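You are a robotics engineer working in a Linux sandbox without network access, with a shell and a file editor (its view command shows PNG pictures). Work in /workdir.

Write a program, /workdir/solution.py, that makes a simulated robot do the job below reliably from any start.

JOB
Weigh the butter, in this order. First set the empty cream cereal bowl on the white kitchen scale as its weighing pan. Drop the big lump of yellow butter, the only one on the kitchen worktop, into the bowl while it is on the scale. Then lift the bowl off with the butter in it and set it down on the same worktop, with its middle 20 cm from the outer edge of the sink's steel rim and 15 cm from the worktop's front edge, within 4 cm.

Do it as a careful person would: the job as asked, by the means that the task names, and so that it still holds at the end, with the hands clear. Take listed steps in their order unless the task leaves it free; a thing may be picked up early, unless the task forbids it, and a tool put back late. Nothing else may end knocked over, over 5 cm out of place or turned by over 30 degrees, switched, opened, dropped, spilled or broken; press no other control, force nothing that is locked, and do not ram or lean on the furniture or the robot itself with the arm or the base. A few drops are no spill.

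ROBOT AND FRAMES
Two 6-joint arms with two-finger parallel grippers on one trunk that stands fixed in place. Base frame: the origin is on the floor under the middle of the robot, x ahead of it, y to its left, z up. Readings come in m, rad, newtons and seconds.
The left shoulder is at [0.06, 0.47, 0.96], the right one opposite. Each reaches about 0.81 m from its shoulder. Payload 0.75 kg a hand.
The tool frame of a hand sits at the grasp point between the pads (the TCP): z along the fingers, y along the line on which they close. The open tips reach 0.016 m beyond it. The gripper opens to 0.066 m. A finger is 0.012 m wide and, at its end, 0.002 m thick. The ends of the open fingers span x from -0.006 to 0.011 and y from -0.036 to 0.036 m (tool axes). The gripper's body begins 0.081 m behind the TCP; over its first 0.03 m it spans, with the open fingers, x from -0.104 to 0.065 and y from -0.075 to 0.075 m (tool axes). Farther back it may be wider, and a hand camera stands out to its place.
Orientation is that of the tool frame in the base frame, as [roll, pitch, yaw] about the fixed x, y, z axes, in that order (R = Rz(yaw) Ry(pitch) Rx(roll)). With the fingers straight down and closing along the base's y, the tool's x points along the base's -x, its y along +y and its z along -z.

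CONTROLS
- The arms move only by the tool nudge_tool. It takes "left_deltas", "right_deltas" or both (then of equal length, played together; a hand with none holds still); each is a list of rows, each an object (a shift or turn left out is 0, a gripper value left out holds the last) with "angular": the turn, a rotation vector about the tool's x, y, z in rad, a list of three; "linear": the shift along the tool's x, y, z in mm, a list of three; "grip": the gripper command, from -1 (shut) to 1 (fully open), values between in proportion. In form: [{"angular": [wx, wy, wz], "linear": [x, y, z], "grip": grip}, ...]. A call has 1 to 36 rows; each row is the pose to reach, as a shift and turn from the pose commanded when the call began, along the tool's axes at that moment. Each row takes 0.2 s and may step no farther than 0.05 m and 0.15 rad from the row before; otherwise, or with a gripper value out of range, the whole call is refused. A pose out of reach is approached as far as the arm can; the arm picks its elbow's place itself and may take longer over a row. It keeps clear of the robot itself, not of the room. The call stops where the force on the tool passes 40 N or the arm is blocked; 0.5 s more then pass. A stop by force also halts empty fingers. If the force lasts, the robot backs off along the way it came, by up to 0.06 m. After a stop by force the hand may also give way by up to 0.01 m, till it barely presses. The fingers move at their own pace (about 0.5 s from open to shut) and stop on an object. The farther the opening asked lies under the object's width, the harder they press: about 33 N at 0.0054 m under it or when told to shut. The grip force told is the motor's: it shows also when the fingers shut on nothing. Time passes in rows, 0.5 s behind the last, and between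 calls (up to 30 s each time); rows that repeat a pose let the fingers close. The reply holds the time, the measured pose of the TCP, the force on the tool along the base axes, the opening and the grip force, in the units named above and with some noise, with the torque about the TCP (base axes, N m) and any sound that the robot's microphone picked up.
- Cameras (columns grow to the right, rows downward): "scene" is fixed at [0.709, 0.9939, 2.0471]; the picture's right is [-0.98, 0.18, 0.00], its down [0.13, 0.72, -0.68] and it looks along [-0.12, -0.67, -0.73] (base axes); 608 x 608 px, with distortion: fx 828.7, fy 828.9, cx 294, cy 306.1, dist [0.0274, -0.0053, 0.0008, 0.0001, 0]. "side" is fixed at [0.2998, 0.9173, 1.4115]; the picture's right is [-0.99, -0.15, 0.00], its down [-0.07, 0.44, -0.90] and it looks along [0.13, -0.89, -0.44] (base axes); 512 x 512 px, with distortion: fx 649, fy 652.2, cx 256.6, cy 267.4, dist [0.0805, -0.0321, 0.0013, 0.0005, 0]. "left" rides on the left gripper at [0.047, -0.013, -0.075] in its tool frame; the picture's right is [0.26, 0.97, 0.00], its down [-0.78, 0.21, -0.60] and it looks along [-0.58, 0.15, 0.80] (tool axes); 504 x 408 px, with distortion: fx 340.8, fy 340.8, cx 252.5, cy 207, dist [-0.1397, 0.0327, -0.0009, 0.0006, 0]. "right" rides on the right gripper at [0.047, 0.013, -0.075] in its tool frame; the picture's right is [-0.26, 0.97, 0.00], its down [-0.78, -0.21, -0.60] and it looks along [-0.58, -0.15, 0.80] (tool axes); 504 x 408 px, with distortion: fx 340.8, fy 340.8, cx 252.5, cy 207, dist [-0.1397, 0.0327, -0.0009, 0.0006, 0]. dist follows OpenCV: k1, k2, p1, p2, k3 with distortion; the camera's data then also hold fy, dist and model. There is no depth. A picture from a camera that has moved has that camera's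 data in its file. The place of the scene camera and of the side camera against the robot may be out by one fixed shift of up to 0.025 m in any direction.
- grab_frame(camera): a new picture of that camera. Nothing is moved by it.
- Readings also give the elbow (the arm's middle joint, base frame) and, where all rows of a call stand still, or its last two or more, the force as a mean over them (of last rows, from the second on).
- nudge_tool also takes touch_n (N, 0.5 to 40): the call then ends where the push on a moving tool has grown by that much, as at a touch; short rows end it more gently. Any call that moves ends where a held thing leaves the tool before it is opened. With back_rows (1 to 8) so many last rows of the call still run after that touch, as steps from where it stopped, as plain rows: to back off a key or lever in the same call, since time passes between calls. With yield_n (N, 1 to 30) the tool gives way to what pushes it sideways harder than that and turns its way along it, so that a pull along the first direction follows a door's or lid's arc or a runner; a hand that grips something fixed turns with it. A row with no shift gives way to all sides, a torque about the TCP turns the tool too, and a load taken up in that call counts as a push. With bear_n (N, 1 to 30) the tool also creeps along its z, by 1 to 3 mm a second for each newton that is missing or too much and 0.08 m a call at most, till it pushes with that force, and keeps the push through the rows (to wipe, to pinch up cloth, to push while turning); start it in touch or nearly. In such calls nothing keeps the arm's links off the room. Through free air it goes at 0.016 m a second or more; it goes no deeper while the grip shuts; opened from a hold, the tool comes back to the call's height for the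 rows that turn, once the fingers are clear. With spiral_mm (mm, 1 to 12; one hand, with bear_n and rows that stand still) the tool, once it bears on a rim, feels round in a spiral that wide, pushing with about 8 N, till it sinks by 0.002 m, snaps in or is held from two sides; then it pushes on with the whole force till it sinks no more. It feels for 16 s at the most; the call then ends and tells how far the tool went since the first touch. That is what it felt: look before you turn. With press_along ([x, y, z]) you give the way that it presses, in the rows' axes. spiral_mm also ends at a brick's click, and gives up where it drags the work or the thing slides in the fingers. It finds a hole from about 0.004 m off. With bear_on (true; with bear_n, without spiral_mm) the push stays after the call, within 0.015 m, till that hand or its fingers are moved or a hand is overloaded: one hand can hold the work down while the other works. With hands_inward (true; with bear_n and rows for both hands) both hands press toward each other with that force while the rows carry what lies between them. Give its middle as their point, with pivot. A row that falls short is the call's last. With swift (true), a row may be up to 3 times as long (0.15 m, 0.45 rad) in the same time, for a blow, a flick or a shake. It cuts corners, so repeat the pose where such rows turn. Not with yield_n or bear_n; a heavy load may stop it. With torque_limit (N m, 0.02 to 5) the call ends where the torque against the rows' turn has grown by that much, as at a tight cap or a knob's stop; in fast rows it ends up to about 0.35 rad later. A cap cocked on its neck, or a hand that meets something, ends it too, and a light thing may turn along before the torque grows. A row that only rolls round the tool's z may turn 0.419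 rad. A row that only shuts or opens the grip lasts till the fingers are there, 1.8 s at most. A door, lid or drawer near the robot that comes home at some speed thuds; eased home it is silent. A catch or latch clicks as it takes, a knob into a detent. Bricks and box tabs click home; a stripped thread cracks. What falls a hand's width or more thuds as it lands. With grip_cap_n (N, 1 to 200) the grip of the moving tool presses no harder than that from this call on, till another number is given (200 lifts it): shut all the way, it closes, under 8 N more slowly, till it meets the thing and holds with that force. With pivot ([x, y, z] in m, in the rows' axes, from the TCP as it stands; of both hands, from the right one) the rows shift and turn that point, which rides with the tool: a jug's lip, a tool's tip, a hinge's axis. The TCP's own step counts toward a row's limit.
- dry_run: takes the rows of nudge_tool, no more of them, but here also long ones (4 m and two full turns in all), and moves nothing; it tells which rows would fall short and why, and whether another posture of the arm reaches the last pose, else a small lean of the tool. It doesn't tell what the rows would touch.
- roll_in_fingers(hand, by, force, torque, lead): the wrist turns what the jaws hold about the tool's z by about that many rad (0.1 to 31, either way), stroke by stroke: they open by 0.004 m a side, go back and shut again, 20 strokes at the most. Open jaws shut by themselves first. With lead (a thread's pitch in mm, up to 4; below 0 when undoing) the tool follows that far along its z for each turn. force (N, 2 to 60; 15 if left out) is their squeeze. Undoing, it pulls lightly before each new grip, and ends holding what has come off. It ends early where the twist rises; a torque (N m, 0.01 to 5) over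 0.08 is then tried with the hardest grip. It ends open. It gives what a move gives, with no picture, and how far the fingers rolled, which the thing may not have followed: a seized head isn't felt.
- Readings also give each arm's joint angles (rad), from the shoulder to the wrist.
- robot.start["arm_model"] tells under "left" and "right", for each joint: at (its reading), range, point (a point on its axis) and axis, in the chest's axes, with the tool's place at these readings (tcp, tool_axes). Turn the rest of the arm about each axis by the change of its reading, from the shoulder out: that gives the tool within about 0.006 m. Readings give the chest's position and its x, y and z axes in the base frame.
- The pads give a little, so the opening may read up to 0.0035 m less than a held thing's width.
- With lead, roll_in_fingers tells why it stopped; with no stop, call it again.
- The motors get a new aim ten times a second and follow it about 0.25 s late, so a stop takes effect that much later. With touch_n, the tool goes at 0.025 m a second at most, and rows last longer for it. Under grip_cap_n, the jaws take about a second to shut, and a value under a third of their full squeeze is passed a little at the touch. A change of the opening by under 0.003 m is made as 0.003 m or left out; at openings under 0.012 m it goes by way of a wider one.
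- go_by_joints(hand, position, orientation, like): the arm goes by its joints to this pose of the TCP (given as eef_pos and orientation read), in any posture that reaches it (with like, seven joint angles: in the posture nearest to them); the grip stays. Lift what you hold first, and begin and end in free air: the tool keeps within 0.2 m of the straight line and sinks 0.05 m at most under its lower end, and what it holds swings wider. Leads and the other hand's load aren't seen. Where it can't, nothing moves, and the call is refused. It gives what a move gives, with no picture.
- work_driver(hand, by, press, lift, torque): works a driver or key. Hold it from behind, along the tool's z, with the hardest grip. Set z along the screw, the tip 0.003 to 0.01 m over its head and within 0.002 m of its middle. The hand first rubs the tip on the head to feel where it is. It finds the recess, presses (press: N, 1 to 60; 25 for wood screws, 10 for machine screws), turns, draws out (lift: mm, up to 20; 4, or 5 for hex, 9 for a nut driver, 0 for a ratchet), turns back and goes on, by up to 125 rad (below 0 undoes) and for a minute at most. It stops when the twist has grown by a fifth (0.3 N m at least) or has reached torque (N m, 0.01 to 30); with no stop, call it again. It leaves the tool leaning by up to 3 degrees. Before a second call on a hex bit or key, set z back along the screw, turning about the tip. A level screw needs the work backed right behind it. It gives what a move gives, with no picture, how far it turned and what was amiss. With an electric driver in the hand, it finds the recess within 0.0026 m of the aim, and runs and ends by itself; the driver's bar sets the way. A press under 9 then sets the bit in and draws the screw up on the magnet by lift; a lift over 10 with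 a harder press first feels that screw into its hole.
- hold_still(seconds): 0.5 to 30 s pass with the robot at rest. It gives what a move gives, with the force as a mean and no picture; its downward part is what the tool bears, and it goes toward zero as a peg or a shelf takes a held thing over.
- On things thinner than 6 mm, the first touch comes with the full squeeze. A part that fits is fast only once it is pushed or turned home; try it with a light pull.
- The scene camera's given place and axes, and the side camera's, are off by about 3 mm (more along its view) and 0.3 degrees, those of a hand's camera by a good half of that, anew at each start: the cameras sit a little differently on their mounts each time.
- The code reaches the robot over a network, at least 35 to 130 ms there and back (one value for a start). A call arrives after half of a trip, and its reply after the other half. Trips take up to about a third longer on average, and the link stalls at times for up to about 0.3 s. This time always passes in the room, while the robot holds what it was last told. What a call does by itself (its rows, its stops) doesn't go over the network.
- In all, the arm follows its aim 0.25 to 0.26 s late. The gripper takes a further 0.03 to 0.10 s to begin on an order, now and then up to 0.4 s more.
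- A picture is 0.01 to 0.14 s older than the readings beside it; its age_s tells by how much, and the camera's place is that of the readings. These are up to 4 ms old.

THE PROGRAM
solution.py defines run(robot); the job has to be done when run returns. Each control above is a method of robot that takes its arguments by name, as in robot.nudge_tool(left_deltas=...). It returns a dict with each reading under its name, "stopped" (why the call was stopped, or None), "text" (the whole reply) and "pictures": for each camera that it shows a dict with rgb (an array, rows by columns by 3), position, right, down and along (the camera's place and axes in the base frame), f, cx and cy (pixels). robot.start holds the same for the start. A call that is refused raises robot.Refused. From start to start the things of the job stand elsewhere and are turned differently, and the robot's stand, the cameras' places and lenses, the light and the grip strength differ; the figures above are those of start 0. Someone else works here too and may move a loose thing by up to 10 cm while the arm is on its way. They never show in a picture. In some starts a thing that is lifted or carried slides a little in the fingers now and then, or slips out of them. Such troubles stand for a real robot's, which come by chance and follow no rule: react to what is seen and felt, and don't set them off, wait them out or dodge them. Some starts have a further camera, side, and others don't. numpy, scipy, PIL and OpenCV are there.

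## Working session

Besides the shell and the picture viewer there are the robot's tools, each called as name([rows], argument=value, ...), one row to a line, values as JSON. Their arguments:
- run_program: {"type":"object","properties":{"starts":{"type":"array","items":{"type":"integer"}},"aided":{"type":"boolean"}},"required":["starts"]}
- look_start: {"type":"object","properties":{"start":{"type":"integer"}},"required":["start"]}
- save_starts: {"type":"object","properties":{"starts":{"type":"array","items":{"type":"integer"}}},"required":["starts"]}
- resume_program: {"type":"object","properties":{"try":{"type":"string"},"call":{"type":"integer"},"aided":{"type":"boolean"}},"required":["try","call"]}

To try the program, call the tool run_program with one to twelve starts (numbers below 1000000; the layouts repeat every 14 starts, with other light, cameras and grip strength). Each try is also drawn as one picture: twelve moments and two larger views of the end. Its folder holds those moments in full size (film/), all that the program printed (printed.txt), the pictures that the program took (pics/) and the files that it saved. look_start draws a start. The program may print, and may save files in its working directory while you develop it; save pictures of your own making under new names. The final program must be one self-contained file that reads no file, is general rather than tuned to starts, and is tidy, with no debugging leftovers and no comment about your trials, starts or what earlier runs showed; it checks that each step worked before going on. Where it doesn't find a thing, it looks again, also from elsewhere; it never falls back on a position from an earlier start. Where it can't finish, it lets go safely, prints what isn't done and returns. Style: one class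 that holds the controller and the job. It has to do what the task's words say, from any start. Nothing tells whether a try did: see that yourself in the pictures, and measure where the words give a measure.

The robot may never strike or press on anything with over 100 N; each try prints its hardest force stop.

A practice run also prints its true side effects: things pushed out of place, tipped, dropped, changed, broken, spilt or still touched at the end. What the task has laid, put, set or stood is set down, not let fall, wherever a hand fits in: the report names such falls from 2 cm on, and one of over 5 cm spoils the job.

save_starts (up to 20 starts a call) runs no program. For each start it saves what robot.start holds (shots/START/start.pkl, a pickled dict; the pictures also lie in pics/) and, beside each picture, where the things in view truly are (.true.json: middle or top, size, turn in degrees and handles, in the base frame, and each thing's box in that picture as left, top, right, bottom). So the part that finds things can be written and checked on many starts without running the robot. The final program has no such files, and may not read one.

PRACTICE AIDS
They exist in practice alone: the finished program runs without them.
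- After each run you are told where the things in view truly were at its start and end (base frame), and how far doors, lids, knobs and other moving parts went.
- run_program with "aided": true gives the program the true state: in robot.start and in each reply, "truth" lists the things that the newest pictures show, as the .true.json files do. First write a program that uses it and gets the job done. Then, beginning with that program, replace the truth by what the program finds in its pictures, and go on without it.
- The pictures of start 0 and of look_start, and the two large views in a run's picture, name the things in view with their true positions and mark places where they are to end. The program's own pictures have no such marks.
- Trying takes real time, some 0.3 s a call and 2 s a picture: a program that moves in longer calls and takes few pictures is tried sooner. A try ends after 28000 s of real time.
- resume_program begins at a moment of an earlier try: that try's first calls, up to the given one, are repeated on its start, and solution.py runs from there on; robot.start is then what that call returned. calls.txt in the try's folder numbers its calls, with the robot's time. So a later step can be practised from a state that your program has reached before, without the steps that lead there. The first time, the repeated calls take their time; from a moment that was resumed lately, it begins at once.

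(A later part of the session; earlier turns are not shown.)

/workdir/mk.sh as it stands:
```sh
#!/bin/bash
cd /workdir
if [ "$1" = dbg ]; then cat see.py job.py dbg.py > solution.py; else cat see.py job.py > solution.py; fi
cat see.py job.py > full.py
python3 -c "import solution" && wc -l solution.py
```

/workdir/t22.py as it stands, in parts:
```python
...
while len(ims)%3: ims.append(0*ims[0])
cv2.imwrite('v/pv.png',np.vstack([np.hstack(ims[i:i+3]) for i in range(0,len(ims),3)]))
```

View /workdir/runs/021_start205/film.png

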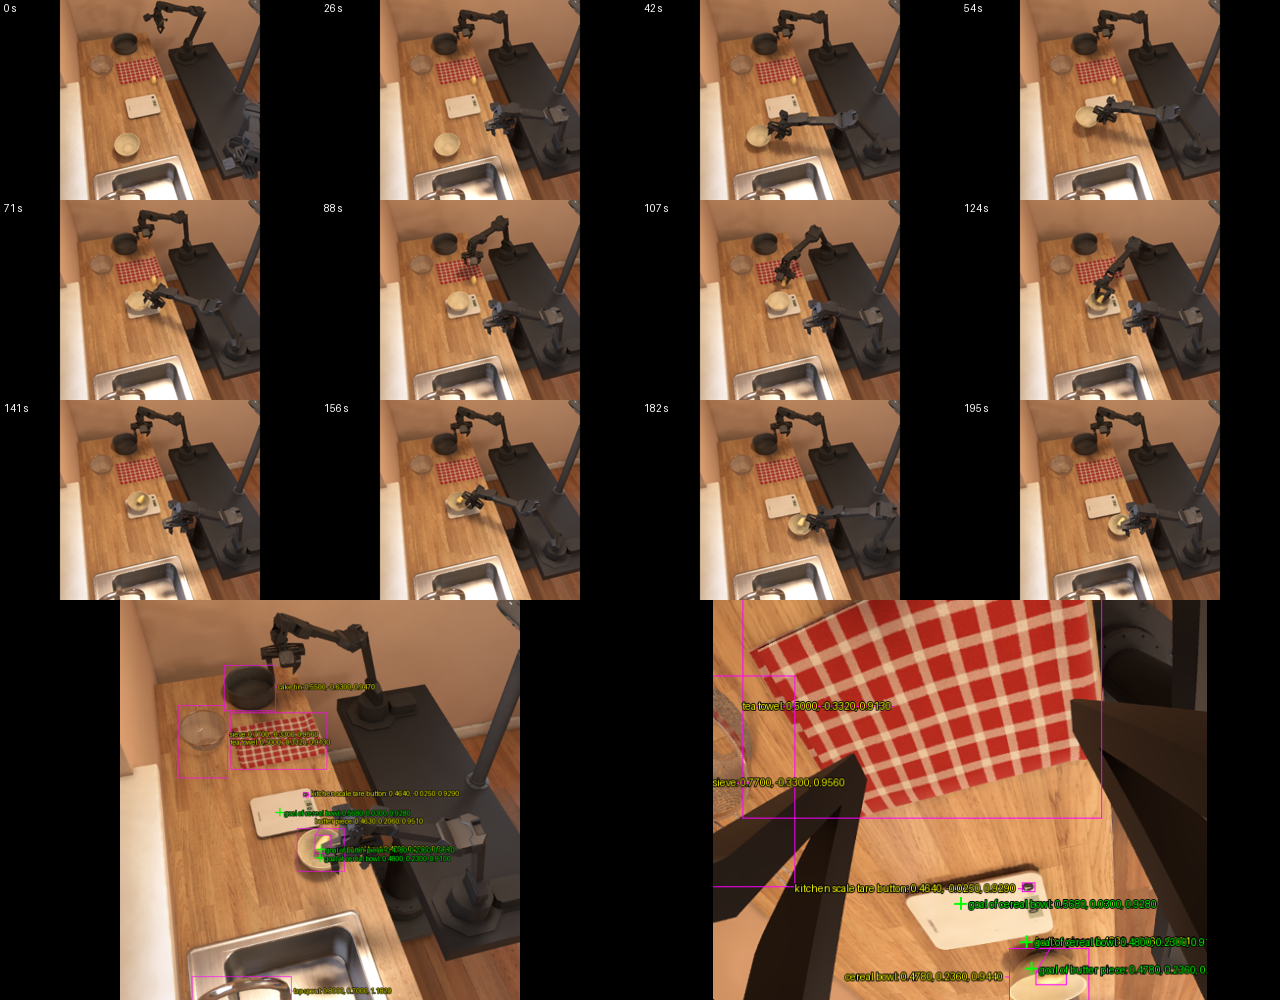

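```bash
cd /workdir; ls runs/021_start205 runs/021_start205/film; head -c 1500 runs/021_start205/calls.txt
```

```text
runs/021_start205:
calls.txt
film
film.png
pics
printed.txt
solution.py

runs/021_start205/film:
00_0s.png
01_26s.png
02_42s.png
03_54s.png
04_71s.png
05_88s.png
06_107s.png
07_124s.png
08_141s.png
09_156s.png
10_182s.png
11_195s.png
1 4.9 s nudge_tool
2 8.3 s nudge_tool
3 8.4 s grab_frame
4 8.6 s grab_frame
5 13.7 s grab_frame
6 13.8 s grab_frame
7 13.9 s grab_frame
8 14.1 s grab_frame
9 26.3 s nudge_tool
10 28.4 s nudge_tool
11 28.5 s grab_frame
12 30.0 s nudge_tool
13 30.1 s grab_frame
14 31.6 s nudge_tool
15 31.7 s grab_frame
16 33.4 s nudge_tool
17 34.5 s nudge_tool
18 35.5 s nudge_tool
19 36.9 s nudge_tool
20 37.0 s grab_frame
21 38.7 s nudge_tool
22 38.8 s grab_frame
23 40.4 s nudge_tool
24 40.5 s grab_frame
25 42.0 s nudge_tool
26 43.0 s nudge_tool
27 44.2 s nudge_tool
28 45.7 s nudge_tool
29 46.7 s nudge_tool
30 48.1 s nudge_tool
31 49.4 s nudge_tool
32 50.6 s nudge_tool
33 51.8 s nudge_tool
34 53.1 s nudge_tool
35 54.3 s nudge_tool
36 55.5 s nudge_tool
37 56.8 s nudge_tool
38 58.0 s nudge_tool
39 59.4 s nudge_tool
40 60.7 s nudge_tool
41 61.7 s nudge_tool
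42 62.7 s nudge_tool
43 63.7 s nudge_tool
44 64.8 s nudge_tool
45 65.8 s nudge_tool
46 66.8 s nudge_tool
47 67.8 s nudge_tool
48 69.2 s nudge_tool
49 70.7 s nudge_tool
50 71.7 s nudge_tool
51 72.8 s nudge_tool
52 73.8 s nudge_tool
53 76.8 s nudge_tool
54 77.9 s nudge_tool
55 78.0 s grab_frame
56 78.1 s grab_frame
57 78.2 s grab_frame
58 78.4 s grab_frame
59 88.0 s nudge_tool
60 88.1 s grab_frame
61 90.2 s nudge_tool
62 90.3 s grab_frame
63 92.2 s nudge_tool
64 92.3 s grab_frame
65 94.2 s nudge_tool
66 94.3 s grab_frame
67 96.2 s nudge_tool
68 97.3 s nudge_tool
69 101.0 s nudge_tool
70 102.6 s nudge_tool
71 104.9 s nudge_tool
72 107.1 s nudge_to
```

run_program(starts=[212,213,1010,1011,1013,1018,2021,2026,3033,3040,4047,4054])

```text
start 212: the program ran to its end; ended at 170 s after 131 calls; force stops 0; side effects: none; picture: runs/022_start212/film.png
truly, at the start (base frame, m): cereal bowl middle [0.665, 0.285, 0.944], turned 148.0 degrees; kitchen scale pan top [0.518, 0.08, 0.928], turned -90.0 degrees; butter piece middle [0.558, -0.068, 0.939], turned 174.0 degrees; right kitchen unit worktop top [0.588, -0.147, 0.91], turned -90.0 degrees; cake tin middle [0.5, -0.58, 0.947], turned 90.0 degrees; tea towel middle [0.45, -0.282, 0.913], its own corners [[0.617, -0.396, 0.911], [0.615, -0.391, 0.913], [0.608, -0.392, 0.914], [0.604, -0.392, 0.916]], 26% lying open; oven mode dial middle [0.265, 0.255, 0.806], turned to 0.0 degrees (shut 0.0, open 270.0); kitchen scale tare button middle [0.414, 0.025, 0.929], slid to -0.0 (shut 0.0, open 0.002); kitchen scale middle [0.5, 0.08, 0.919], turned -90.0 degrees
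truly, at the end (base frame, m): cereal bowl middle [0.433, 0.286, 0.944], turned 144.0 degrees; kitchen scale pan top [0.518, 0.08, 0.928], turned -90.0 degrees; butter piece middle [0.439, 0.292, 0.947], turned 174.0 degrees; right kitchen unit worktop top [0.588, -0.147, 0.91], turned -90.0 degrees; tea towel middle [0.45, -0.282, 0.913], its own corners [[0.617, -0.396, 0.911], [0.615, -0.391, 0.913], [0.608, -0.392, 0.914], [0.604, -0.392, 0.916]], 26% lying open; cake tin middle [0.5, -0.58, 0.947], turned 90.0 degrees; sieve middle [0.72, -0.28, 0.956], turned 90.0 degrees; tap spout middle [0.75, 0.75, 1.182], turned to 0.0 degrees (shut 0.0, open 60.0); kitchen scale tare button middle [0.414, 0.025, 0.929], slid to -0.0 (shut 0.0, open 0.002); oven mode dial middle [0.265, 0.255, 0.806], turned to 0.0 degrees (shut 0.0, open 270.0)
truly, parts that move: oven mode dial turns from 0 (shut) to 270 (open) degrees: 0 at the start, 0 to 0 on the way, 0 at the end; kitchen scale tare button slides from 0 (shut) to 2 (open) mm: -0 at the start, -0 to -0 on the way, -0 at the end; oven temperature dial turns from 0 (shut) to 260 (open) degrees: 0 at the start, 0 to 0 on the way, 0 at the end; tap spout turns from 0 (shut) to 60 (open) degrees: 0 at the start, 0 to 0 on the way, 0 at the end; tap lever turns from 0 (shut) to 40 (open) degrees: -0 at the start, -0 to -0 on the way, -0 at the end
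Done: the bowl with the butter stands 0.8 cm from its place.

start 213: the program ran to its end; ended at 181 s after 135 calls; force stops 0; side effects: none; picture: runs/022_start213/film.png
truly, at the start (base frame, m): cereal bowl middle [0.703, 0.324, 0.944], turned -107.0 degrees; kitchen scale pan top [0.518, 0.08, 0.928], turned -90.0 degrees; butter piece middle [0.445, -0.071, 0.939], turned -74.0 degrees; right kitchen unit worktop top [0.588, -0.147, 0.91], turned -90.0 degrees; cake tin middle [0.5, -0.58, 0.947], turned 90.0 degrees; tea towel middle [0.45, -0.282, 0.913], its own corners [[0.617, -0.396, 0.911], [0.615, -0.391, 0.913], [0.608, -0.392, 0.914], [0.604, -0.392, 0.916]], 26% lying open; oven mode dial middle [0.265, 0.255, 0.806], turned to 0.0 degrees (shut 0.0, open 270.0); kitchen scale tare button middle [0.414, 0.025, 0.929], slid to -0.0 (shut 0.0, open 0.002); kitchen scale middle [0.5, 0.08, 0.919], turned -90.0 degrees
truly, at the end (base frame, m): cereal bowl middle [0.442, 0.283, 0.944], turned -109.0 degrees; kitchen scale pan top [0.518, 0.08, 0.928], turned -90.0 degrees; butter piece middle [0.413, 0.296, 0.947], turned -24.0 degrees; right kitchen unit worktop top [0.588, -0.147, 0.91], turned -90.0 degrees; tea towel middle [0.45, -0.282, 0.913], its own corners [[0.617, -0.396, 0.911], [0.615, -0.391, 0.913], [0.608, -0.392, 0.914], [0.604, -0.392, 0.916]], 26% lying open; cake tin middle [0.5, -0.58, 0.947], turned 90.0 degrees; sieve middle [0.72, -0.28, 0.956], turned 90.0 degrees; kitchen scale tare button middle [0.414, 0.025, 0.929], slid to -0.0 (shut 0.0, open 0.002); oven mode dial middle [0.265, 0.255, 0.806], turned to 0.0 degrees (shut 0.0, open 270.0)
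truly, parts that move: oven mode dial turns from 0 (shut) to 270 (open) degrees: 0 at the start, 0 to 0 on the way, 0 at the end; kitchen scale tare button slides from 0 (shut) to 2 (open) mm: -0 at the start, -0 to -0 on the way, -0 at the end; oven temperature dial turns from 0 (shut) to 260 (open) degrees: 0 at the start, 0 to 0 on the way, 0 at the end
Done: the bowl with the butter stands 1.3 cm from its place.

start 1010: the program ran to its end; ended at 236 s after 185 calls; force stops 0; side effects: none; picture: runs/022_start1010/film.png
truly, at the start (base frame, m): cereal bowl middle [0.665, 0.285, 0.944], turned 148.0 degrees; kitchen scale pan top [0.518, 0.08, 0.928], turned -90.0 degrees; butter piece middle [0.558, -0.068, 0.939], turned 174.0 degrees; right kitchen unit worktop top [0.588, -0.147, 0.91], turned -90.0 degrees; cake tin middle [0.5, -0.58, 0.947], turned 90.0 degrees; tea towel middle [0.45, -0.282, 0.913], its own corners [[0.617, -0.396, 0.911], [0.615, -0.391, 0.913], [0.608, -0.392, 0.914], [0.604, -0.392, 0.916]], 26% lying open; kitchen scale tare button middle [0.414, 0.025, 0.929], slid to -0.0 (shut 0.0, open 0.002); oven mode dial middle [0.265, 0.255, 0.806], turned to 0.0 degrees (shut 0.0, open 270.0); kitchen scale middle [0.5, 0.08, 0.919], turned -90.0 degrees
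truly, at the end (base frame, m): cereal bowl middle [0.434, 0.283, 0.944], turned 149.0 degrees; kitchen scale pan top [0.518, 0.08, 0.928], turned -90.0 degrees; butter piece middle [0.445, 0.287, 0.947], turned 175.0 degrees; right kitchen unit worktop top [0.588, -0.147, 0.91], turned -90.0 degrees; tea towel middle [0.45, -0.282, 0.913], its own corners [[0.617, -0.396, 0.911], [0.615, -0.391, 0.913], [0.608, -0.392, 0.914], [0.604, -0.392, 0.916]], 26% lying open; cake tin middle [0.5, -0.58, 0.947], turned 90.0 degrees; sieve middle [0.72, -0.28, 0.956], turned 90.0 degrees; tap spout middle [0.75, 0.75, 1.182], turned to 0.0 degrees (shut 0.0, open 60.0); kitchen scale tare button middle [0.414, 0.025, 0.929], slid to -0.0 (shut 0.0, open 0.002)
truly, parts that move: kitchen scale tare button slides from 0 (shut) to 2 (open) mm: -0 at the start, -0 to -0 on the way, -0 at the end; oven mode dial turns from 0 (shut) to 270 (open) degrees: 0 at the start, 0 to 0 on the way, 0 at the end; tap lever turns from 0 (shut) to 40 (open) degrees: -0 at the start, -0 to -0 on the way, -0 at the end; oven temperature dial turns from 0 (shut) to 260 (open) degrees: 0 at the start, 0 to 0 on the way, 0 at the end; tap spout turns from 0 (shut) to 60 (open) degrees: 0 at the start, 0 to 0 on the way, 0 at the end
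Trouble in dropping the butter into the bowl: the butter slipped in the fingers.
Done: the bowl with the butter stands 0.7 cm from its place.

start 1011: the program ran to its end; ended at 211 s after 160 calls; force stops 0; side effects: none; picture: runs/022_start1011/film.png
truly, at the start (base frame, m): cereal bowl middle [0.703, 0.324, 0.944], turned -107.0 degrees; kitchen scale pan top [0.518, 0.08, 0.928], turned -90.0 degrees; butter piece middle [0.445, -0.071, 0.939], turned -74.0 degrees; right kitchen unit worktop top [0.588, -0.147, 0.91], turned -90.0 degrees; cake tin middle [0.5, -0.58, 0.947], turned 90.0 degrees; tea towel middle [0.45, -0.282, 0.913], its own corners [[0.617, -0.396, 0.911], [0.615, -0.391, 0.913], [0.608, -0.392, 0.914], [0.604, -0.392, 0.916]], 26% lying open; oven mode dial middle [0.265, 0.255, 0.806], turned to 0.0 degrees (shut 0.0, open 270.0); kitchen scale tare button middle [0.414, 0.025, 0.929], slid to -0.0 (shut 0.0, open 0.002); kitchen scale middle [0.5, 0.08, 0.919], turned -90.0 degrees
truly, at the end (base frame, m): cereal bowl middle [0.433, 0.287, 0.944], turned -105.0 degrees; kitchen scale pan top [0.518, 0.08, 0.928], turned -90.0 degrees; butter piece middle [0.436, 0.291, 0.935], turned 104.0 degrees; right kitchen unit worktop top [0.588, -0.147, 0.91], turned -90.0 degrees; tea towel middle [0.45, -0.282, 0.913], its own corners [[0.617, -0.396, 0.911], [0.615, -0.391, 0.913], [0.608, -0.392, 0.914], [0.604, -0.392, 0.916]], 26% lying open; cake tin middle [0.5, -0.58, 0.947], turned 90.0 degrees; sieve middle [0.72, -0.28, 0.956], turned 90.0 degrees; kitchen scale tare button middle [0.414, 0.025, 0.929], slid to -0.0 (shut 0.0, open 0.002)
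truly, parts that move: oven mode dial turns from 0 (shut) to 270 (open) degrees: 0 at the start, 0 to 0 on the way, 0 at the end; kitchen scale tare button slides from 0 (shut) to 2 (open) mm: -0 at the start, -0 to -0 on the way, -0 at the end; oven temperature dial turns from 0 (shut) to 260 (open) degrees: 0 at the start, 0 to 0 on the way, 0 at the end; tap spout turns from 0 (shut) to 60 (open) degrees: 0 at the start, 0 to 0 on the way, 0 at the end
Trouble in dropping the butter into the bowl: the butter slipped in the fingers.
Done: the bowl with the butter stands 0.9 cm from its place.

start 1013: the program ran to its end; ended at 178 s after 138 calls; force stops 0; side effects: none; picture: runs/022_start1013/film.png
truly, at the start (base frame, m): cereal bowl middle [0.598, 0.248, 0.944], turned -33.0 degrees; kitchen scale pan top [0.618, -0.02, 0.928], turned -90.0 degrees; butter piece middle [0.451, -0.18, 0.939], turned -102.0 degrees; right kitchen unit worktop top [0.688, -0.247, 0.91], turned -90.0 degrees; kitchen scale tare button middle [0.514, -0.075, 0.929], slid to -0.0 (shut 0.0, open 0.002); oven mode dial middle [0.365, 0.155, 0.806], turned to 0.0 degrees (shut 0.0, open 270.0); oven temperature dial middle [0.365, -0.185, 0.806], turned to 0.0 degrees (shut 0.0, open 260.0); kitchen scale middle [0.6, -0.02, 0.919], turned -90.0 degrees
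truly, at the end (base frame, m): cereal bowl middle [0.531, 0.188, 0.944], turned -38.0 degrees; kitchen scale pan top [0.618, -0.02, 0.928], turned -90.0 degrees; butter piece middle [0.52, 0.19, 0.935], turned -40.0 degrees; right kitchen unit worktop top [0.688, -0.247, 0.91], turned -90.0 degrees; tea towel middle [0.55, -0.382, 0.913], its own corners [[0.717, -0.496, 0.911], [0.715, -0.491, 0.913], [0.708, -0.492, 0.914], [0.704, -0.492, 0.916]], 26% lying open; cake tin middle [0.6, -0.68, 0.947], turned 90.0 degrees; sieve middle [0.82, -0.38, 0.956], turned 90.0 degrees; tap spout middle [0.85, 0.65, 1.182], turned to 0.0 degrees (shut 0.0, open 60.0); kitchen scale tare button middle [0.514, -0.075, 0.929], slid to -0.0 (shut 0.0, open 0.002)
truly, parts that move: kitchen scale tare button slides from 0 (shut) to 2 (open) mm: -0 at the start, -0 to -0 on the way, -0 at the end; oven mode dial turns from 0 (shut) to 270 (open) degrees: 0 at the start, 0 to 0 on the way, 0 at the end; oven temperature dial turns from 0 (shut) to 260 (open) degrees: 0 at the start, 0 to 0 on the way, 0 at the end; tap spout turns from 0 (shut) to 60 (open) degrees: 0 at the start, 0 to 0 on the way, 0 at the end; oven door turns from 0 (shut) to 88 (open) degrees: -0 at the start, -0 to -0 on the way, -0 at the end
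Done: the bowl with the butter stands 0.1 cm from its place.

start 1018: the program ran to its end; ended at 176 s after 136 calls; force stops 0; side effects: none; picture: runs/022_start1018/film.png
truly, at the start (base frame, m): cereal bowl middle [0.638, 0.139, 0.944], turned -96.0 degrees; kitchen scale pan top [0.518, -0.12, 0.928], turned -90.0 degrees; butter piece middle [0.527, -0.314, 0.939], turned -71.0 degrees; right kitchen unit worktop top [0.588, -0.347, 0.91], turned -90.0 degrees; kitchen scale tare button middle [0.414, -0.175, 0.929], slid to -0.0 (shut 0.0, open 0.002); kitchen scale middle [0.5, -0.12, 0.919], turned -90.0 degrees; oven mode dial middle [0.265, 0.055, 0.806], turned to 0.0 degrees (shut 0.0, open 270.0); oven temperature dial middle [0.265, -0.285, 0.806], turned to 0.0 degrees (shut 0.0, open 260.0); bar of soap middle [0.46, 0.96, 0.925], turned 100.0 degrees
truly, at the end (base frame, m): cereal bowl middle [0.432, 0.084, 0.944], turned -105.0 degrees; kitchen scale pan top [0.518, -0.12, 0.928], turned -90.0 degrees; butter piece middle [0.429, 0.092, 0.947], turned -43.0 degrees; right kitchen unit worktop top [0.588, -0.347, 0.91], turned -90.0 degrees; tea towel middle [0.45, -0.482, 0.913], its own corners [[0.617, -0.596, 0.911], [0.615, -0.591, 0.913], [0.608, -0.592, 0.914], [0.604, -0.592, 0.916]], 26% lying open; cake tin middle [0.5, -0.78, 0.947], turned 90.0 degrees; sieve middle [0.72, -0.48, 0.956], turned 90.0 degrees; kitchen scale tare button middle [0.414, -0.175, 0.929], slid to -0.0 (shut 0.0, open 0.002); tap spout middle [0.75, 0.55, 1.182], turned to 0.0 degrees (shut 0.0, open 60.0)
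truly, parts that move: kitchen scale tare button slides from 0 (shut) to 2 (open) mm: -0 at the start, -0 to -0 on the way, -0 at the end; oven mode dial turns from 0 (shut) to 270 (open) degrees: 0 at the start, 0 to 0 on the way, 0 at the end; oven temperature dial turns from 0 (shut) to 260 (open) degrees: 0 at the start, 0 to 0 on the way, 0 at the end; tap spout turns from 0 (shut) to 60 (open) degrees: 0 at the start, 0 to 0 on the way, 0 at the end; tap lever turns from 0 (shut) to 40 (open) degrees: -0 at the start, -0 to -0 on the way, -0 at the end
Done: the bowl with the butter stands 0.7 cm from its place.

start 2021: the program ran to its end; ended at 174 s after 138 calls; force stops 1, the hardest at 40 N; side effects: none; picture: runs/022_start2021/film.png
truly, at the start (base frame, m): cereal bowl middle [0.598, 0.248, 0.944], turned -33.0 degrees; kitchen scale pan top [0.618, -0.02, 0.928], turned -90.0 degrees; butter piece middle [0.451, -0.18, 0.939], turned -102.0 degrees; right kitchen unit worktop top [0.688, -0.247, 0.91], turned -90.0 degrees; tea towel middle [0.55, -0.382, 0.913], its own corners [[0.717, -0.496, 0.911], [0.715, -0.491, 0.913], [0.708, -0.492, 0.914], [0.704, -0.492, 0.916]], 26% lying open; cake tin middle [0.6, -0.68, 0.947], turned 90.0 degrees
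truly, at the end (base frame, m): cereal bowl middle [0.521, 0.182, 0.944], turned -38.0 degrees; kitchen scale pan top [0.618, -0.02, 0.928], turned -90.0 degrees; butter piece middle [0.51, 0.183, 0.935], turned -25.0 degrees; right kitchen unit worktop top [0.688, -0.247, 0.91], turned -90.0 degrees; tea towel middle [0.55, -0.382, 0.913], its own corners [[0.717, -0.496, 0.911], [0.715, -0.491, 0.913], [0.708, -0.492, 0.914], [0.704, -0.492, 0.916]], 26% lying open; cake tin middle [0.6, -0.68, 0.947], turned 90.0 degrees; sieve middle [0.82, -0.38, 0.956], turned 90.0 degrees; tap spout middle [0.85, 0.65, 1.182], turned to 0.0 degrees (shut 0.0, open 60.0); kitchen scale tare button middle [0.514, -0.075, 0.929], slid to -0.0 (shut 0.0, open 0.002)
truly, parts that move: kitchen scale tare button slides from 0 (shut) to 2 (open) mm: -0 at the start, -0 to -0 on the way, -0 at the end; oven temperature dial turns from 0 (shut) to 260 (open) degrees: 0 at the start, 0 to 0 on the way, 0 at the end; tap spout turns from 0 (shut) to 60 (open) degrees: 0 at the start, 0 to 0 on the way, 0 at the end; oven mode dial turns from 0 (shut) to 270 (open) degrees: 0 at the start, 0 to 0 on the way, 0 at the end; oven door turns from 0 (shut) to 88 (open) degrees: -0 at the start, -0 to -0 on the way, -0 at the end
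Done: the bowl with the butter stands 0.3 cm from its place.

start 2026: the program ran to its end; ended at 218 s after 175 calls; force stops 0; side effects: none; picture: runs/022_start2026/film.png
truly, at the start (base frame, m): cereal bowl middle [0.638, 0.139, 0.944], turned -96.0 degrees; kitchen scale pan top [0.518, -0.12, 0.928], turned -90.0 degrees; butter piece middle [0.528, -0.314, 0.939], turned -71.0 degrees; right kitchen unit worktop top [0.588, -0.347, 0.91], turned -90.0 degrees; kitchen scale tare button middle [0.414, -0.175, 0.929], slid to -0.0 (shut 0.0, open 0.002); kitchen scale middle [0.5, -0.12, 0.919], turned -90.0 degrees; oven mode dial middle [0.265, 0.055, 0.806], turned to 0.0 degrees (shut 0.0, open 270.0); oven temperature dial middle [0.265, -0.285, 0.806], turned to 0.0 degrees (shut 0.0, open 260.0)
truly, at the end (base frame, m): cereal bowl middle [0.426, 0.08, 0.944], turned -113.0 degrees; kitchen scale pan top [0.518, -0.12, 0.928], turned -90.0 degrees; butter piece middle [0.427, 0.085, 0.947], turned -51.0 degrees; right kitchen unit worktop top [0.588, -0.347, 0.91], turned -90.0 degrees; tea towel middle [0.45, -0.482, 0.913], its own corners [[0.617, -0.596, 0.911], [0.615, -0.591, 0.913], [0.609, -0.592, 0.914], [0.604, -0.592, 0.916]], 26% lying open; cake tin middle [0.5, -0.78, 0.947], turned 90.0 degrees; sieve middle [0.72, -0.48, 0.956], turned 90.0 degrees; kitchen scale tare button middle [0.414, -0.175, 0.929], slid to -0.0 (shut 0.0, open 0.002); tap spout middle [0.75, 0.55, 1.182], turned to 0.0 degrees (shut 0.0, open 60.0)
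truly, parts that move: kitchen scale tare button slides from 0 (shut) to 2 (open) mm: -0 at the start, -0 to -0 on the way, -0 at the end; oven mode dial turns from 0 (shut) to 270 (open) degrees: 0 at the start, 0 to 0 on the way, 0 at the end; oven temperature dial turns from 0 (shut) to 260 (open) degrees: 0 at the start, 0 to 0 on the way, 0 at the end; tap spout turns from 0 (shut) to 60 (open) degrees: 0 at the start, 0 to 0 on the way, 0 at the end; tap lever turns from 0 (shut) to 40 (open) degrees: -0 at the start, -0 to -0 on the way, -0 at the end
Done: the bowl with the butter stands 0.3 cm from its place.

start 3033: the program ran to its end; ended at 184 s after 141 calls; force stops 0; side effects: none; picture: runs/022_start3033/film.png
truly, at the start (base frame, m): cereal bowl middle [0.706, 0.324, 0.944], turned -89.0 degrees; kitchen scale pan top [0.568, 0.03, 0.928], turned -90.0 degrees; butter piece middle [0.42, -0.182, 0.939], turned -3.0 degrees; right kitchen unit worktop top [0.638, -0.197, 0.91], turned -90.0 degrees; tea towel middle [0.5, -0.332, 0.913], its own corners [[0.667, -0.446, 0.911], [0.665, -0.441, 0.913], [0.658, -0.442, 0.914], [0.654, -0.442, 0.916]], 26% lying open; cake tin middle [0.55, -0.63, 0.947], turned 90.0 degrees
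truly, at the end (base frame, m): cereal bowl middle [0.479, 0.23, 0.944], turned -98.0 degrees; kitchen scale pan top [0.568, 0.03, 0.928], turned -90.0 degrees; butter piece middle [0.483, 0.233, 0.935], turned -57.0 degrees; right kitchen unit worktop top [0.638, -0.197, 0.91], turned -90.0 degrees; tea towel middle [0.5, -0.332, 0.913], its own corners [[0.667, -0.446, 0.911], [0.665, -0.441, 0.913], [0.658, -0.442, 0.914], [0.654, -0.442, 0.916]], 26% lying open; cake tin middle [0.55, -0.63, 0.947], turned 90.0 degrees; sieve middle [0.77, -0.33, 0.956], turned 90.0 degrees; tap spout middle [0.8, 0.7, 1.182], turned to 0.0 degrees (shut 0.0, open 60.0); kitchen scale tare button middle [0.464, -0.025, 0.929], slid to -0.0 (shut 0.0, open 0.002); oven mode dial middle [0.315, 0.205, 0.806], turned to 0.0 degrees (shut 0.0, open 270.0)
truly, parts that move: kitchen scale tare button slides from 0 (shut) to 2 (open) mm: -0 at the start, -0 to -0 on the way, -0 at the end; tap spout turns from 0 (shut) to 60 (open) degrees: 0 at the start, 0 to 0 on the way, 0 at the end; oven mode dial turns from 0 (shut) to 270 (open) degrees: 0 at the start, 0 to 0 on the way, 0 at the end; tap lever turns from 0 (shut) to 40 (open) degrees: -0 at the start, -0 to -0 on the way, -0 at the end; oven temperature dial turns from 0 (shut) to 260 (open) degrees: 0 at the start, 0 to 0 on the way, 0 at the end
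Done: the bowl with the butter stands 0.2 cm from its place.

start 3040: the program ran to its end; ended at 173 s after 130 calls; force stops 0; side effects: none; picture: runs/022_start3040/film.png
truly, at the start (base frame, m): cereal bowl middle [0.665, 0.285, 0.944], turned 148.0 degrees; kitchen scale pan top [0.518, 0.08, 0.928], turned -90.0 degrees; butter piece middle [0.558, -0.068, 0.939], turned 174.0 degrees; right kitchen unit worktop top [0.588, -0.147, 0.91], turned -90.0 degrees; cake tin middle [0.5, -0.58, 0.947], turned 90.0 degrees; kitchen scale tare button middle [0.414, 0.025, 0.929], slid to -0.0 (shut 0.0, open 0.002); tea towel middle [0.45, -0.282, 0.913], its own corners [[0.617, -0.396, 0.911], [0.615, -0.391, 0.913], [0.608, -0.392, 0.914], [0.604, -0.392, 0.916]], 26% lying open; oven mode dial middle [0.265, 0.255, 0.806], turned to 0.0 degrees (shut 0.0, open 270.0); kitchen scale middle [0.5, 0.08, 0.919], turned -90.0 degrees
truly, at the end (base frame, m): cereal bowl middle [0.436, 0.282, 0.944], turned 142.0 degrees; kitchen scale pan top [0.518, 0.08, 0.928], turned -90.0 degrees; butter piece middle [0.438, 0.28, 0.947], turned 163.0 degrees; right kitchen unit worktop top [0.588, -0.147, 0.91], turned -90.0 degrees; tea towel middle [0.45, -0.282, 0.913], its own corners [[0.617, -0.396, 0.911], [0.615, -0.391, 0.913], [0.608, -0.392, 0.914], [0.604, -0.392, 0.916]], 26% lying open; cake tin middle [0.5, -0.58, 0.947], turned 90.0 degrees; sieve middle [0.72, -0.28, 0.956], turned 90.0 degrees; tap spout middle [0.75, 0.75, 1.182], turned to 0.0 degrees (shut 0.0, open 60.0); kitchen scale tare button middle [0.414, 0.025, 0.929], slid to -0.0 (shut 0.0, open 0.002); oven mode dial middle [0.265, 0.255, 0.806], turned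 to 0.0 degrees (shut 0.0, open 270.0)
truly, parts that move: kitchen scale tare button slides from 0 (shut) to 2 (open) mm: -0 at the start, -0 to -0 on the way, -0 at the end; oven mode dial turns from 0 (shut) to 270 (open) degrees: 0 at the start, 0 to 0 on the way, 0 at the end; oven temperature dial turns from 0 (shut) to 260 (open) degrees: 0 at the start, 0 to 0 on the way, 0 at the end; tap spout turns from 0 (shut) to 60 (open) degrees: 0 at the start, 0 to 0 on the way, 0 at the end
Done: the bowl with the butter stands 0.6 cm from its place.

start 4047: the program ran to its end; ended at 169 s after 130 calls; force stops 0; side effects: none; picture: runs/022_start4047/film.png
truly, at the start (base frame, m): cereal bowl middle [0.585, 0.192, 0.944], turned 26.0 degrees; kitchen scale pan top [0.518, -0.02, 0.928], turned -90.0 degrees; butter piece middle [0.327, -0.227, 0.939], turned 11.0 degrees; right kitchen unit worktop top [0.588, -0.247, 0.91], turned -90.0 degrees; tea towel middle [0.45, -0.382, 0.913], its own corners [[0.617, -0.496, 0.911], [0.615, -0.491, 0.913], [0.608, -0.492, 0.914], [0.604, -0.492, 0.916]], 26% lying open; oven mode dial middle [0.265, 0.155, 0.806], turned to 0.0 degrees (shut 0.0, open 270.0); cake tin middle [0.5, -0.68, 0.947], turned 90.0 degrees; kitchen scale tare button middle [0.414, -0.075, 0.929], slid to -0.0 (shut 0.0, open 0.002); kitchen scale middle [0.5, -0.02, 0.919], turned -90.0 degrees
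truly, at the end (base frame, m): cereal bowl middle [0.432, 0.177, 0.944], turned 18.0 degrees; kitchen scale pan top [0.518, -0.02, 0.928], turned -90.0 degrees; butter piece middle [0.436, 0.184, 0.947], turned -38.0 degrees; right kitchen unit worktop top [0.588, -0.247, 0.91], turned -90.0 degrees; tea towel middle [0.45, -0.382, 0.913], its own corners [[0.617, -0.496, 0.911], [0.615, -0.491, 0.913], [0.608, -0.492, 0.914], [0.604, -0.492, 0.916]], 26% lying open; cake tin middle [0.5, -0.68, 0.947], turned 90.0 degrees; sieve middle [0.72, -0.38, 0.956], turned 90.0 degrees; kitchen scale tare button middle [0.414, -0.075, 0.929], slid to -0.0 (shut 0.0, open 0.002)
truly, parts that move: oven mode dial turns from 0 (shut) to 270 (open) degrees: 0 at the start, 0 to 0 on the way, 0 at the end; kitchen scale tare button slides from 0 (shut) to 2 (open) mm: -0 at the start, -0 to -0 on the way, -0 at the end; oven temperature dial turns from 0 (shut) to 260 (open) degrees: 0 at the start, 0 to 0 on the way, 0 at the end
Done: the bowl with the butter stands 0.4 cm from its place.

start 4054: the program ran to its end; ended at 189 s after 147 calls; force stops 0; side effects: none; picture: runs/022_start4054/film.png
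truly, at the start (base frame, m): cereal bowl middle [0.567, 0.136, 0.944], turned 85.0 degrees; kitchen scale pan top [0.518, -0.07, 0.928], turned -90.0 degrees; butter piece middle [0.361, -0.231, 0.939], turned 105.0 degrees; right kitchen unit worktop top [0.588, -0.297, 0.91], turned -90.0 degrees; kitchen scale tare button middle [0.414, -0.125, 0.929], slid to -0.0 (shut 0.0, open 0.002); kitchen scale middle [0.5, -0.07, 0.919], turned -90.0 degrees; oven mode dial middle [0.265, 0.105, 0.806], turned to 0.0 degrees (shut 0.0, open 270.0); oven temperature dial middle [0.265, -0.235, 0.806], turned to 0.0 degrees (shut 0.0, open 260.0); tea towel middle [0.45, -0.432, 0.913], its own corners [[0.617, -0.546, 0.911], [0.615, -0.541, 0.913], [0.609, -0.542, 0.914], [0.604, -0.542, 0.916]], 26% lying open
truly, at the end (base frame, m): cereal bowl middle [0.43, 0.133, 0.944], turned 73.0 degrees; kitchen scale pan top [0.518, -0.07, 0.928], turned -90.0 degrees; butter piece middle [0.437, 0.124, 0.947], turned 142.0 degrees; right kitchen unit worktop top [0.588, -0.297, 0.91], turned -90.0 degrees; tea towel middle [0.45, -0.432, 0.913], its own corners [[0.617, -0.546, 0.911], [0.615, -0.541, 0.913], [0.609, -0.542, 0.914], [0.604, -0.542, 0.916]], 26% lying open; cake tin middle [0.5, -0.73, 0.947], turned 90.0 degrees; sieve middle [0.72, -0.43, 0.956], turned 90.0 degrees; tap spout middle [0.75, 0.6, 1.182], turned to 0.0 degrees (shut 0.0, open 60.0); kitchen scale tare button middle [0.414, -0.125, 0.929], slid to -0.0 (shut 0.0, open 0.002)
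truly, parts that move: kitchen scale tare button slides from 0 (shut) to 2 (open) mm: -0 at the start, -0 to -0 on the way, -0 at the end; oven mode dial turns from 0 (shut) to 270 (open) degrees: 0 at the start, 0 to 0 on the way, 0 at the end; oven temperature dial turns from 0 (shut) to 260 (open) degrees: 0 at the start, 0 to 0 on the way, 0 at the end; tap spout turns from 0 (shut) to 60 (open) degrees: 0 at the start, 0 to 0 on the way, 0 at the end
Done: the bowl with the butter stands 0.3 cm from its place.
```

```bash
cd /workdir; cp solution.py sol_v4.py; grep -v "nudge_tool$\|grab_frame$" runs/022_start2021/calls.txt | head; python3 - <<'E'
import cv2,glob,numpy as np
rows=[]
for s in (2026,1010,1011):
    F=sorted(glob.glob(f'runs/022_start{s}/film/*.png'))[2:11]
    ims=[]
    for f in F:
        im=cv2.imread(f); h=im.shape[0]; im=cv2.resize(im[int(h*.2):int(h*.8),int(h*.2):int(h*.8)],(215,215),interpolation=cv2.INTER_AREA)
        cv2.putText(im,f"{s} {f.split('_')[-1][:-4]}",(3,14),0,.5,(255,255,255),1); ims.append(im)
    rows.append(np.hstack(ims))
cv2.imwrite('v/pv.png',np.vstack(rows))
E
```

```text
(no output)
```

View /workdir/v/pv.png

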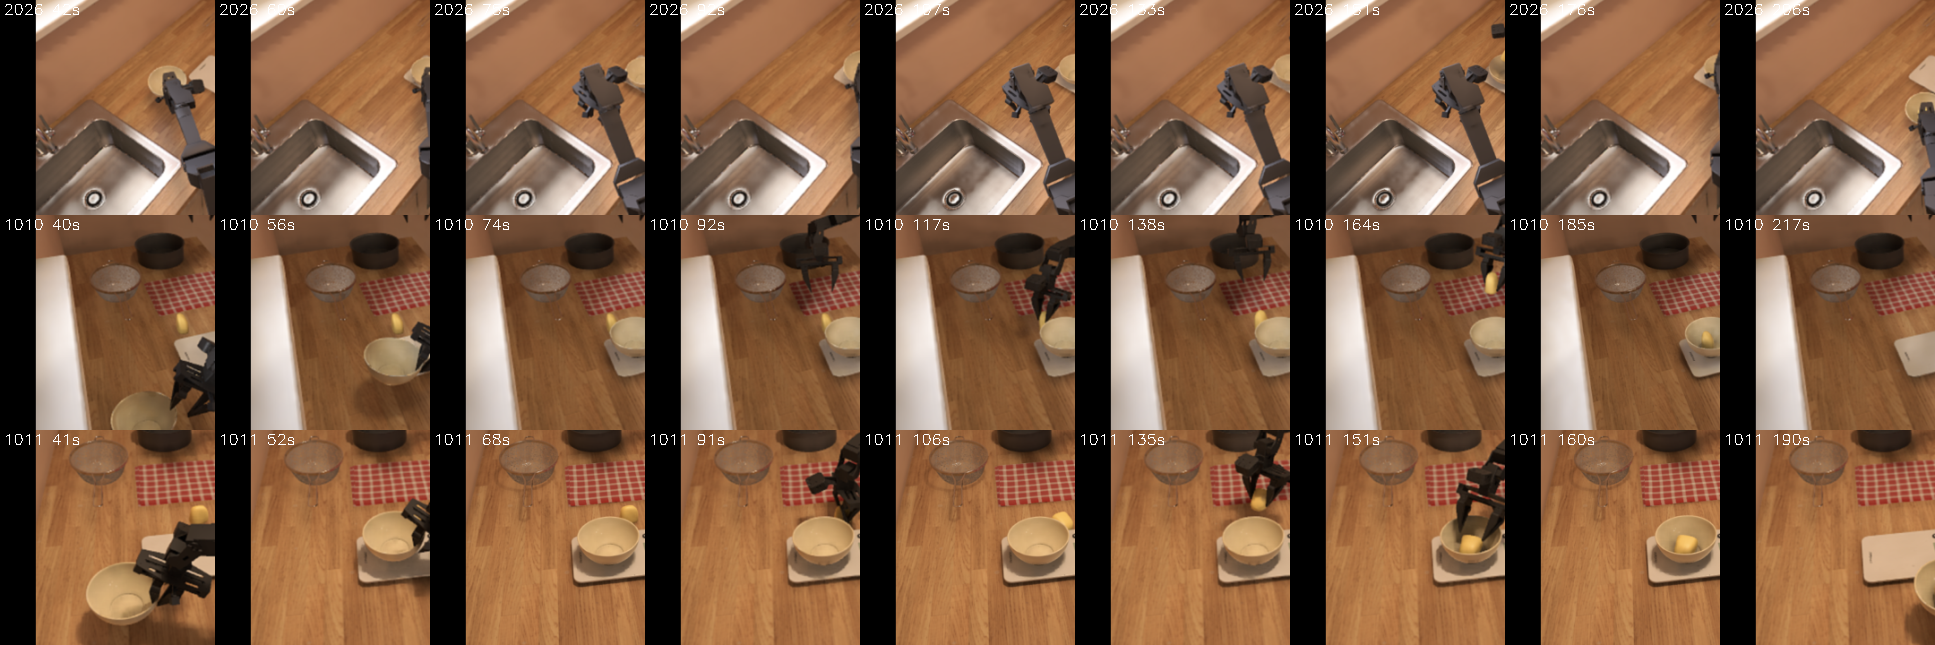

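```bash
cd /workdir && ./mk.sh dbg
```

```text
1068 solution.py
```

run_program(starts=[2026,2021], aided=true)

```text
start 2026: the program ran to its end; ended at 206 s after 205 calls; force stops 0; side effects: none; picture: runs/023_start2026/film.png
truly, at the start (base frame, m): cereal bowl middle [0.638, 0.139, 0.944], turned -96.0 degrees; kitchen scale pan top [0.518, -0.12, 0.928], turned -90.0 degrees; butter piece middle [0.528, -0.314, 0.939], turned -71.0 degrees; right kitchen unit worktop top [0.588, -0.347, 0.91], turned -90.0 degrees; kitchen scale tare button middle [0.414, -0.175, 0.929], slid to -0.0 (shut 0.0, open 0.002); kitchen scale middle [0.5, -0.12, 0.919], turned -90.0 degrees; oven mode dial middle [0.265, 0.055, 0.806], turned to 0.0 degrees (shut 0.0, open 270.0); oven temperature dial middle [0.265, -0.285, 0.806], turned to 0.0 degrees (shut 0.0, open 260.0)
truly, at the end (base frame, m): cereal bowl middle [0.424, 0.082, 0.944], turned -116.0 degrees; kitchen scale pan top [0.518, -0.12, 0.928], turned -90.0 degrees; butter piece middle [0.427, 0.09, 0.947], turned -46.0 degrees; right kitchen unit worktop top [0.588, -0.347, 0.91], turned -90.0 degrees; tea towel middle [0.45, -0.482, 0.913], its own corners [[0.617, -0.596, 0.911], [0.615, -0.591, 0.913], [0.609, -0.592, 0.914], [0.604, -0.592, 0.916]], 26% lying open; cake tin middle [0.5, -0.78, 0.947], turned 90.0 degrees; sieve middle [0.72, -0.48, 0.956], turned 90.0 degrees; kitchen scale tare button middle [0.414, -0.175, 0.929], slid to -0.0 (shut 0.0, open 0.002); tap spout middle [0.75, 0.55, 1.182], turned to 0.0 degrees (shut 0.0, open 60.0)
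truly, parts that move: kitchen scale tare button slides from 0 (shut) to 2 (open) mm: -0 at the start, -0 to -0 on the way, -0 at the end; oven mode dial turns from 0 (shut) to 270 (open) degrees: 0 at the start, 0 to 0 on the way, 0 at the end; oven temperature dial turns from 0 (shut) to 260 (open) degrees: 0 at the start, 0 to 0 on the way, 0 at the end; tap spout turns from 0 (shut) to 60 (open) degrees: 0 at the start, 0 to 0 on the way, 0 at the end; tap lever turns from 0 (shut) to 40 (open) degrees: -0 at the start, -0 to -0 on the way, -0 at the end
Done: the bowl with the butter stands 0.4 cm from its place.

start 2021: the program ran to its end; ended at 169 s after 165 calls; force stops 0; side effects: none; picture: runs/023_start2021/film.png
truly, at the start (base frame, m): cereal bowl middle [0.598, 0.248, 0.944], turned -33.0 degrees; kitchen scale pan top [0.618, -0.02, 0.928], turned -90.0 degrees; butter piece middle [0.451, -0.18, 0.939], turned -102.0 degrees; right kitchen unit worktop top [0.688, -0.247, 0.91], turned -90.0 degrees; tea towel middle [0.55, -0.382, 0.913], its own corners [[0.717, -0.496, 0.911], [0.715, -0.491, 0.913], [0.708, -0.492, 0.914], [0.704, -0.492, 0.916]], 26% lying open; cake tin middle [0.6, -0.68, 0.947], turned 90.0 degrees
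truly, at the end (base frame, m): cereal bowl middle [0.518, 0.182, 0.944], turned -41.0 degrees; kitchen scale pan top [0.618, -0.02, 0.928], turned -90.0 degrees; butter piece middle [0.504, 0.185, 0.936], turned -24.0 degrees; right kitchen unit worktop top [0.688, -0.247, 0.91], turned -90.0 degrees; tea towel middle [0.55, -0.382, 0.913], its own corners [[0.717, -0.496, 0.911], [0.715, -0.491, 0.913], [0.708, -0.492, 0.914], [0.704, -0.492, 0.916]], 26% lying open; cake tin middle [0.6, -0.68, 0.947], turned 90.0 degrees; sieve middle [0.82, -0.38, 0.956], turned 90.0 degrees; tap spout middle [0.85, 0.65, 1.182], turned to 0.0 degrees (shut 0.0, open 60.0); kitchen scale tare button middle [0.514, -0.075, 0.929], slid to -0.0 (shut 0.0, open 0.002)
truly, parts that move: kitchen scale tare button slides from 0 (shut) to 2 (open) mm: -0 at the start, -0 to -0 on the way, -0 at the end; oven temperature dial turns from 0 (shut) to 260 (open) degrees: 0 at the start, 0 to 0 on the way, 0 at the end; tap spout turns from 0 (shut) to 60 (open) degrees: 0 at the start, 0 to 0 on the way, 0 at the end; oven mode dial turns from 0 (shut) to 270 (open) degrees: 0 at the start, 0 to 0 on the way, 0 at the end; oven door turns from 0 (shut) to 88 (open) degrees: -0 at the start, -0 to -0 on the way, -0 at the end
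Done: the bowl with the butter stands 0.3 cm from its place.
```

```bash
cd /workdir && ./mk.sh && python3 sm.py 023; python3 lg.py 023_start2026 18 76 nudge_tool,survey,find_bowl | grep -v "back_off\|lookout" | cut -c1-160
```

```text
980 solution.py
023_start2021 L5 Fmax33 stops[] | z1,23,40,44,40,38,37,38,35,35,34,37 t14 | z28,40,51,50,49,50,47,50,47 t13 | pan [-8,16] [-8,16] end [-12,2]
023_start2026 L10 Fmax35 stops[] | z1,13,46,49,46,44,48,49,43,42,41 t11 | z20,38,37 t16 | z23,33,34,42,46,49,48,48,48,47 t7 | pan [-13,32] [-18,18] [-18,18] end [-6,2]
20    find_bowl eye[-17,662,1989] None
21    find_bowl eye[392,330,1245] None
22    find_bowl eye[383,-577,1245] None
23    find_bowl eye[323,1462,1355] d[2,-16,1] s0.65 sh1.00
32 SURVEY {'scale': '[503,-120,910]', 'bowl': '[640,123,911]', 'butter': '[536,-320,910]', 'goal': '[429,79,910]'} False | true ('[518,-120,928]', '[638,139,910
33 move_bowl.open_to l r1 p[403,290,1159] e[-1,0,-2] lean1 F8 q3 1.01 op46.1 | bowl[638,139,910] t0 but[528,-314,910] t0
34 approach.move l r7 p[547,181,1064] e[-1,1,-6] lean25 F26 q3 0.97 op46.1
36    find_bowl eye[534,244,1128] d[-1,3,2] s0.83 sh0.64
37 approach.move l r3 p[560,190,1024] e[2,-4,-24] lean26 F28 q3 1.11 op46.1
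38 approach.move l r2 p[558,193,1033] e[2,-4,-24] lean27 F16 q3 1.12 op46.1
40    find_bowl eye[542,257,1096] d[1,4,2] s0.81 sh0.75
41 approach.move l r3 p[567,189,1012] e[0,-2,-2] lean27 F9 q3 1.13 op46.1
42 approach.move l r2 p[567,189,1004] e[1,0,-1] lean26 F5 q3 1.13 op46.1
44    find_bowl eye[551,253,1067] d[2,4,2] s0.75 sh0.71
45 approach.move l r2 p[572,186,989] e[1,0,-1] lean26 F7 q3 1.13 op46.1
46 approach.move l r2 p[578,183,971] e[1,2,-2] lean26 F7 q3 1.13 op46.1
47 approach.move l r2 p[584,179,954] e[2,3,-2] lean26 F5 q3 1.13 op46.1
48 move_bowl.take l r3 p[584,179,953] e[3,2,-3] lean26 F14 q3 1.13 op9.8 | bowl[638,140,910] t0 but[528,-314,910] t0
49 move_bowl.move l r2 p[581,179,957] e[-1,3,-14] lean24 F29 q3 1.10 op9.8 | bowl[635,140,912] t1 but[528,-314,910] t0
50 move_bowl.move l r4 p[582,177,969] e[-1,1,-43] lean25 F13 q3 1.07 op9.8 | bowl[637,139,924] t1 but[528,-314,910] t0
51 move_bowl.move l r3 p[586,176,999] e[1,-2,-41] lean26 F12 q3 0.98 op9.8 | bowl[640,138,956] t0 but[528,-314,910] t0
52 move_bowl.move l r3 p[574,152,1001] e[4,-1,-38] lean28 F34 q3 1.01 op9.8 | bowl[627,112,960] t2 but[528,-314,910] t0
53 move_bowl.move l r4 p[555,127,998] e[4,1,-37] lean29 F27 q3 1.06 op9.8 | bowl[606,83,958] t3 but[528,-314,910] t0
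54 move_bowl.move l r3 p[538,101,994] e[2,1,-38] lean30 F28 q3 1.09 op9.8 | bowl[587,54,956] t4 but[528,-314,910] t0
55 move_bowl.move l r3 p[525,76,997] e[1,2,-35] lean31 F26 q3 1.09 op9.8 | bowl[571,28,961] t6 but[528,-314,910] t0
56 move_bowl.move l r4 p[508,51,998] e[-2,4,-16] lean33 F17 q3 1.10 op9.8 | bowl[552,0,963] t7 but[528,-314,910] t0
57 move_bowl.move l r3 p[494,25,990] e[-2,4,-18] lean33 F27 q3 1.07 op9.8 | bowl[536,-28,957] t8 but[528,-314,910] t0
58 move_bowl.move l r3 p[480,0,989] e[-2,5,-18] lean35 F25 q3 1.05 op9.8 | bowl[519,-55,957] t9 but[528,-314,910] t0
59 move_bowl.move l r3 p[465,-27,987] e[0,4,-19] lean36 F30 q3 1.01 op9.8 | bowl[502,-84,957] t11 but[528,-314,910] t0
60 let_go.lower l r2 p[467,-29,987] e[1,2,-13] lean37 F3 q3 1.01 op9.8
61 let_go.lower l r2 p[466,-27,978] e[2,2,-15] lean36 F9 q3 1.04 op9.8
62 let_go.lower l r2 p[464,-27,974] e[1,2,-14] lean36 F9 q3 1.05 op9.8
63 let_go.lower l r2 p[464,-27,970] e[0,2,-12] lean36 F9 q3 1.06 op9.8
64 let_go.lower l r2 p[465,-28,964] e[-1,1,-12] lean36 F11 q3 1.07 op9.8
65 let_go.lower l r2 p[466,-29,963] e[0,-1,-7] lean37 F20 q3 1.08 op9.6
66 let_go.lower l r2 p[466,-29,963] e[1,-3,-1] lean37 F11 q3 1.08 op9.6
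67 let_go.lower l r2 p[465,-27,964] e[1,-3,-4] lean36 F5 q3 1.07 op9.8
68 let_go.open_to l r3 p[464,-23,960] e[0,1,-8] lean35 F11 q3 1.07 op50.2 | bowl[505,-89,928] t0 but[528,-314,910] t0
```

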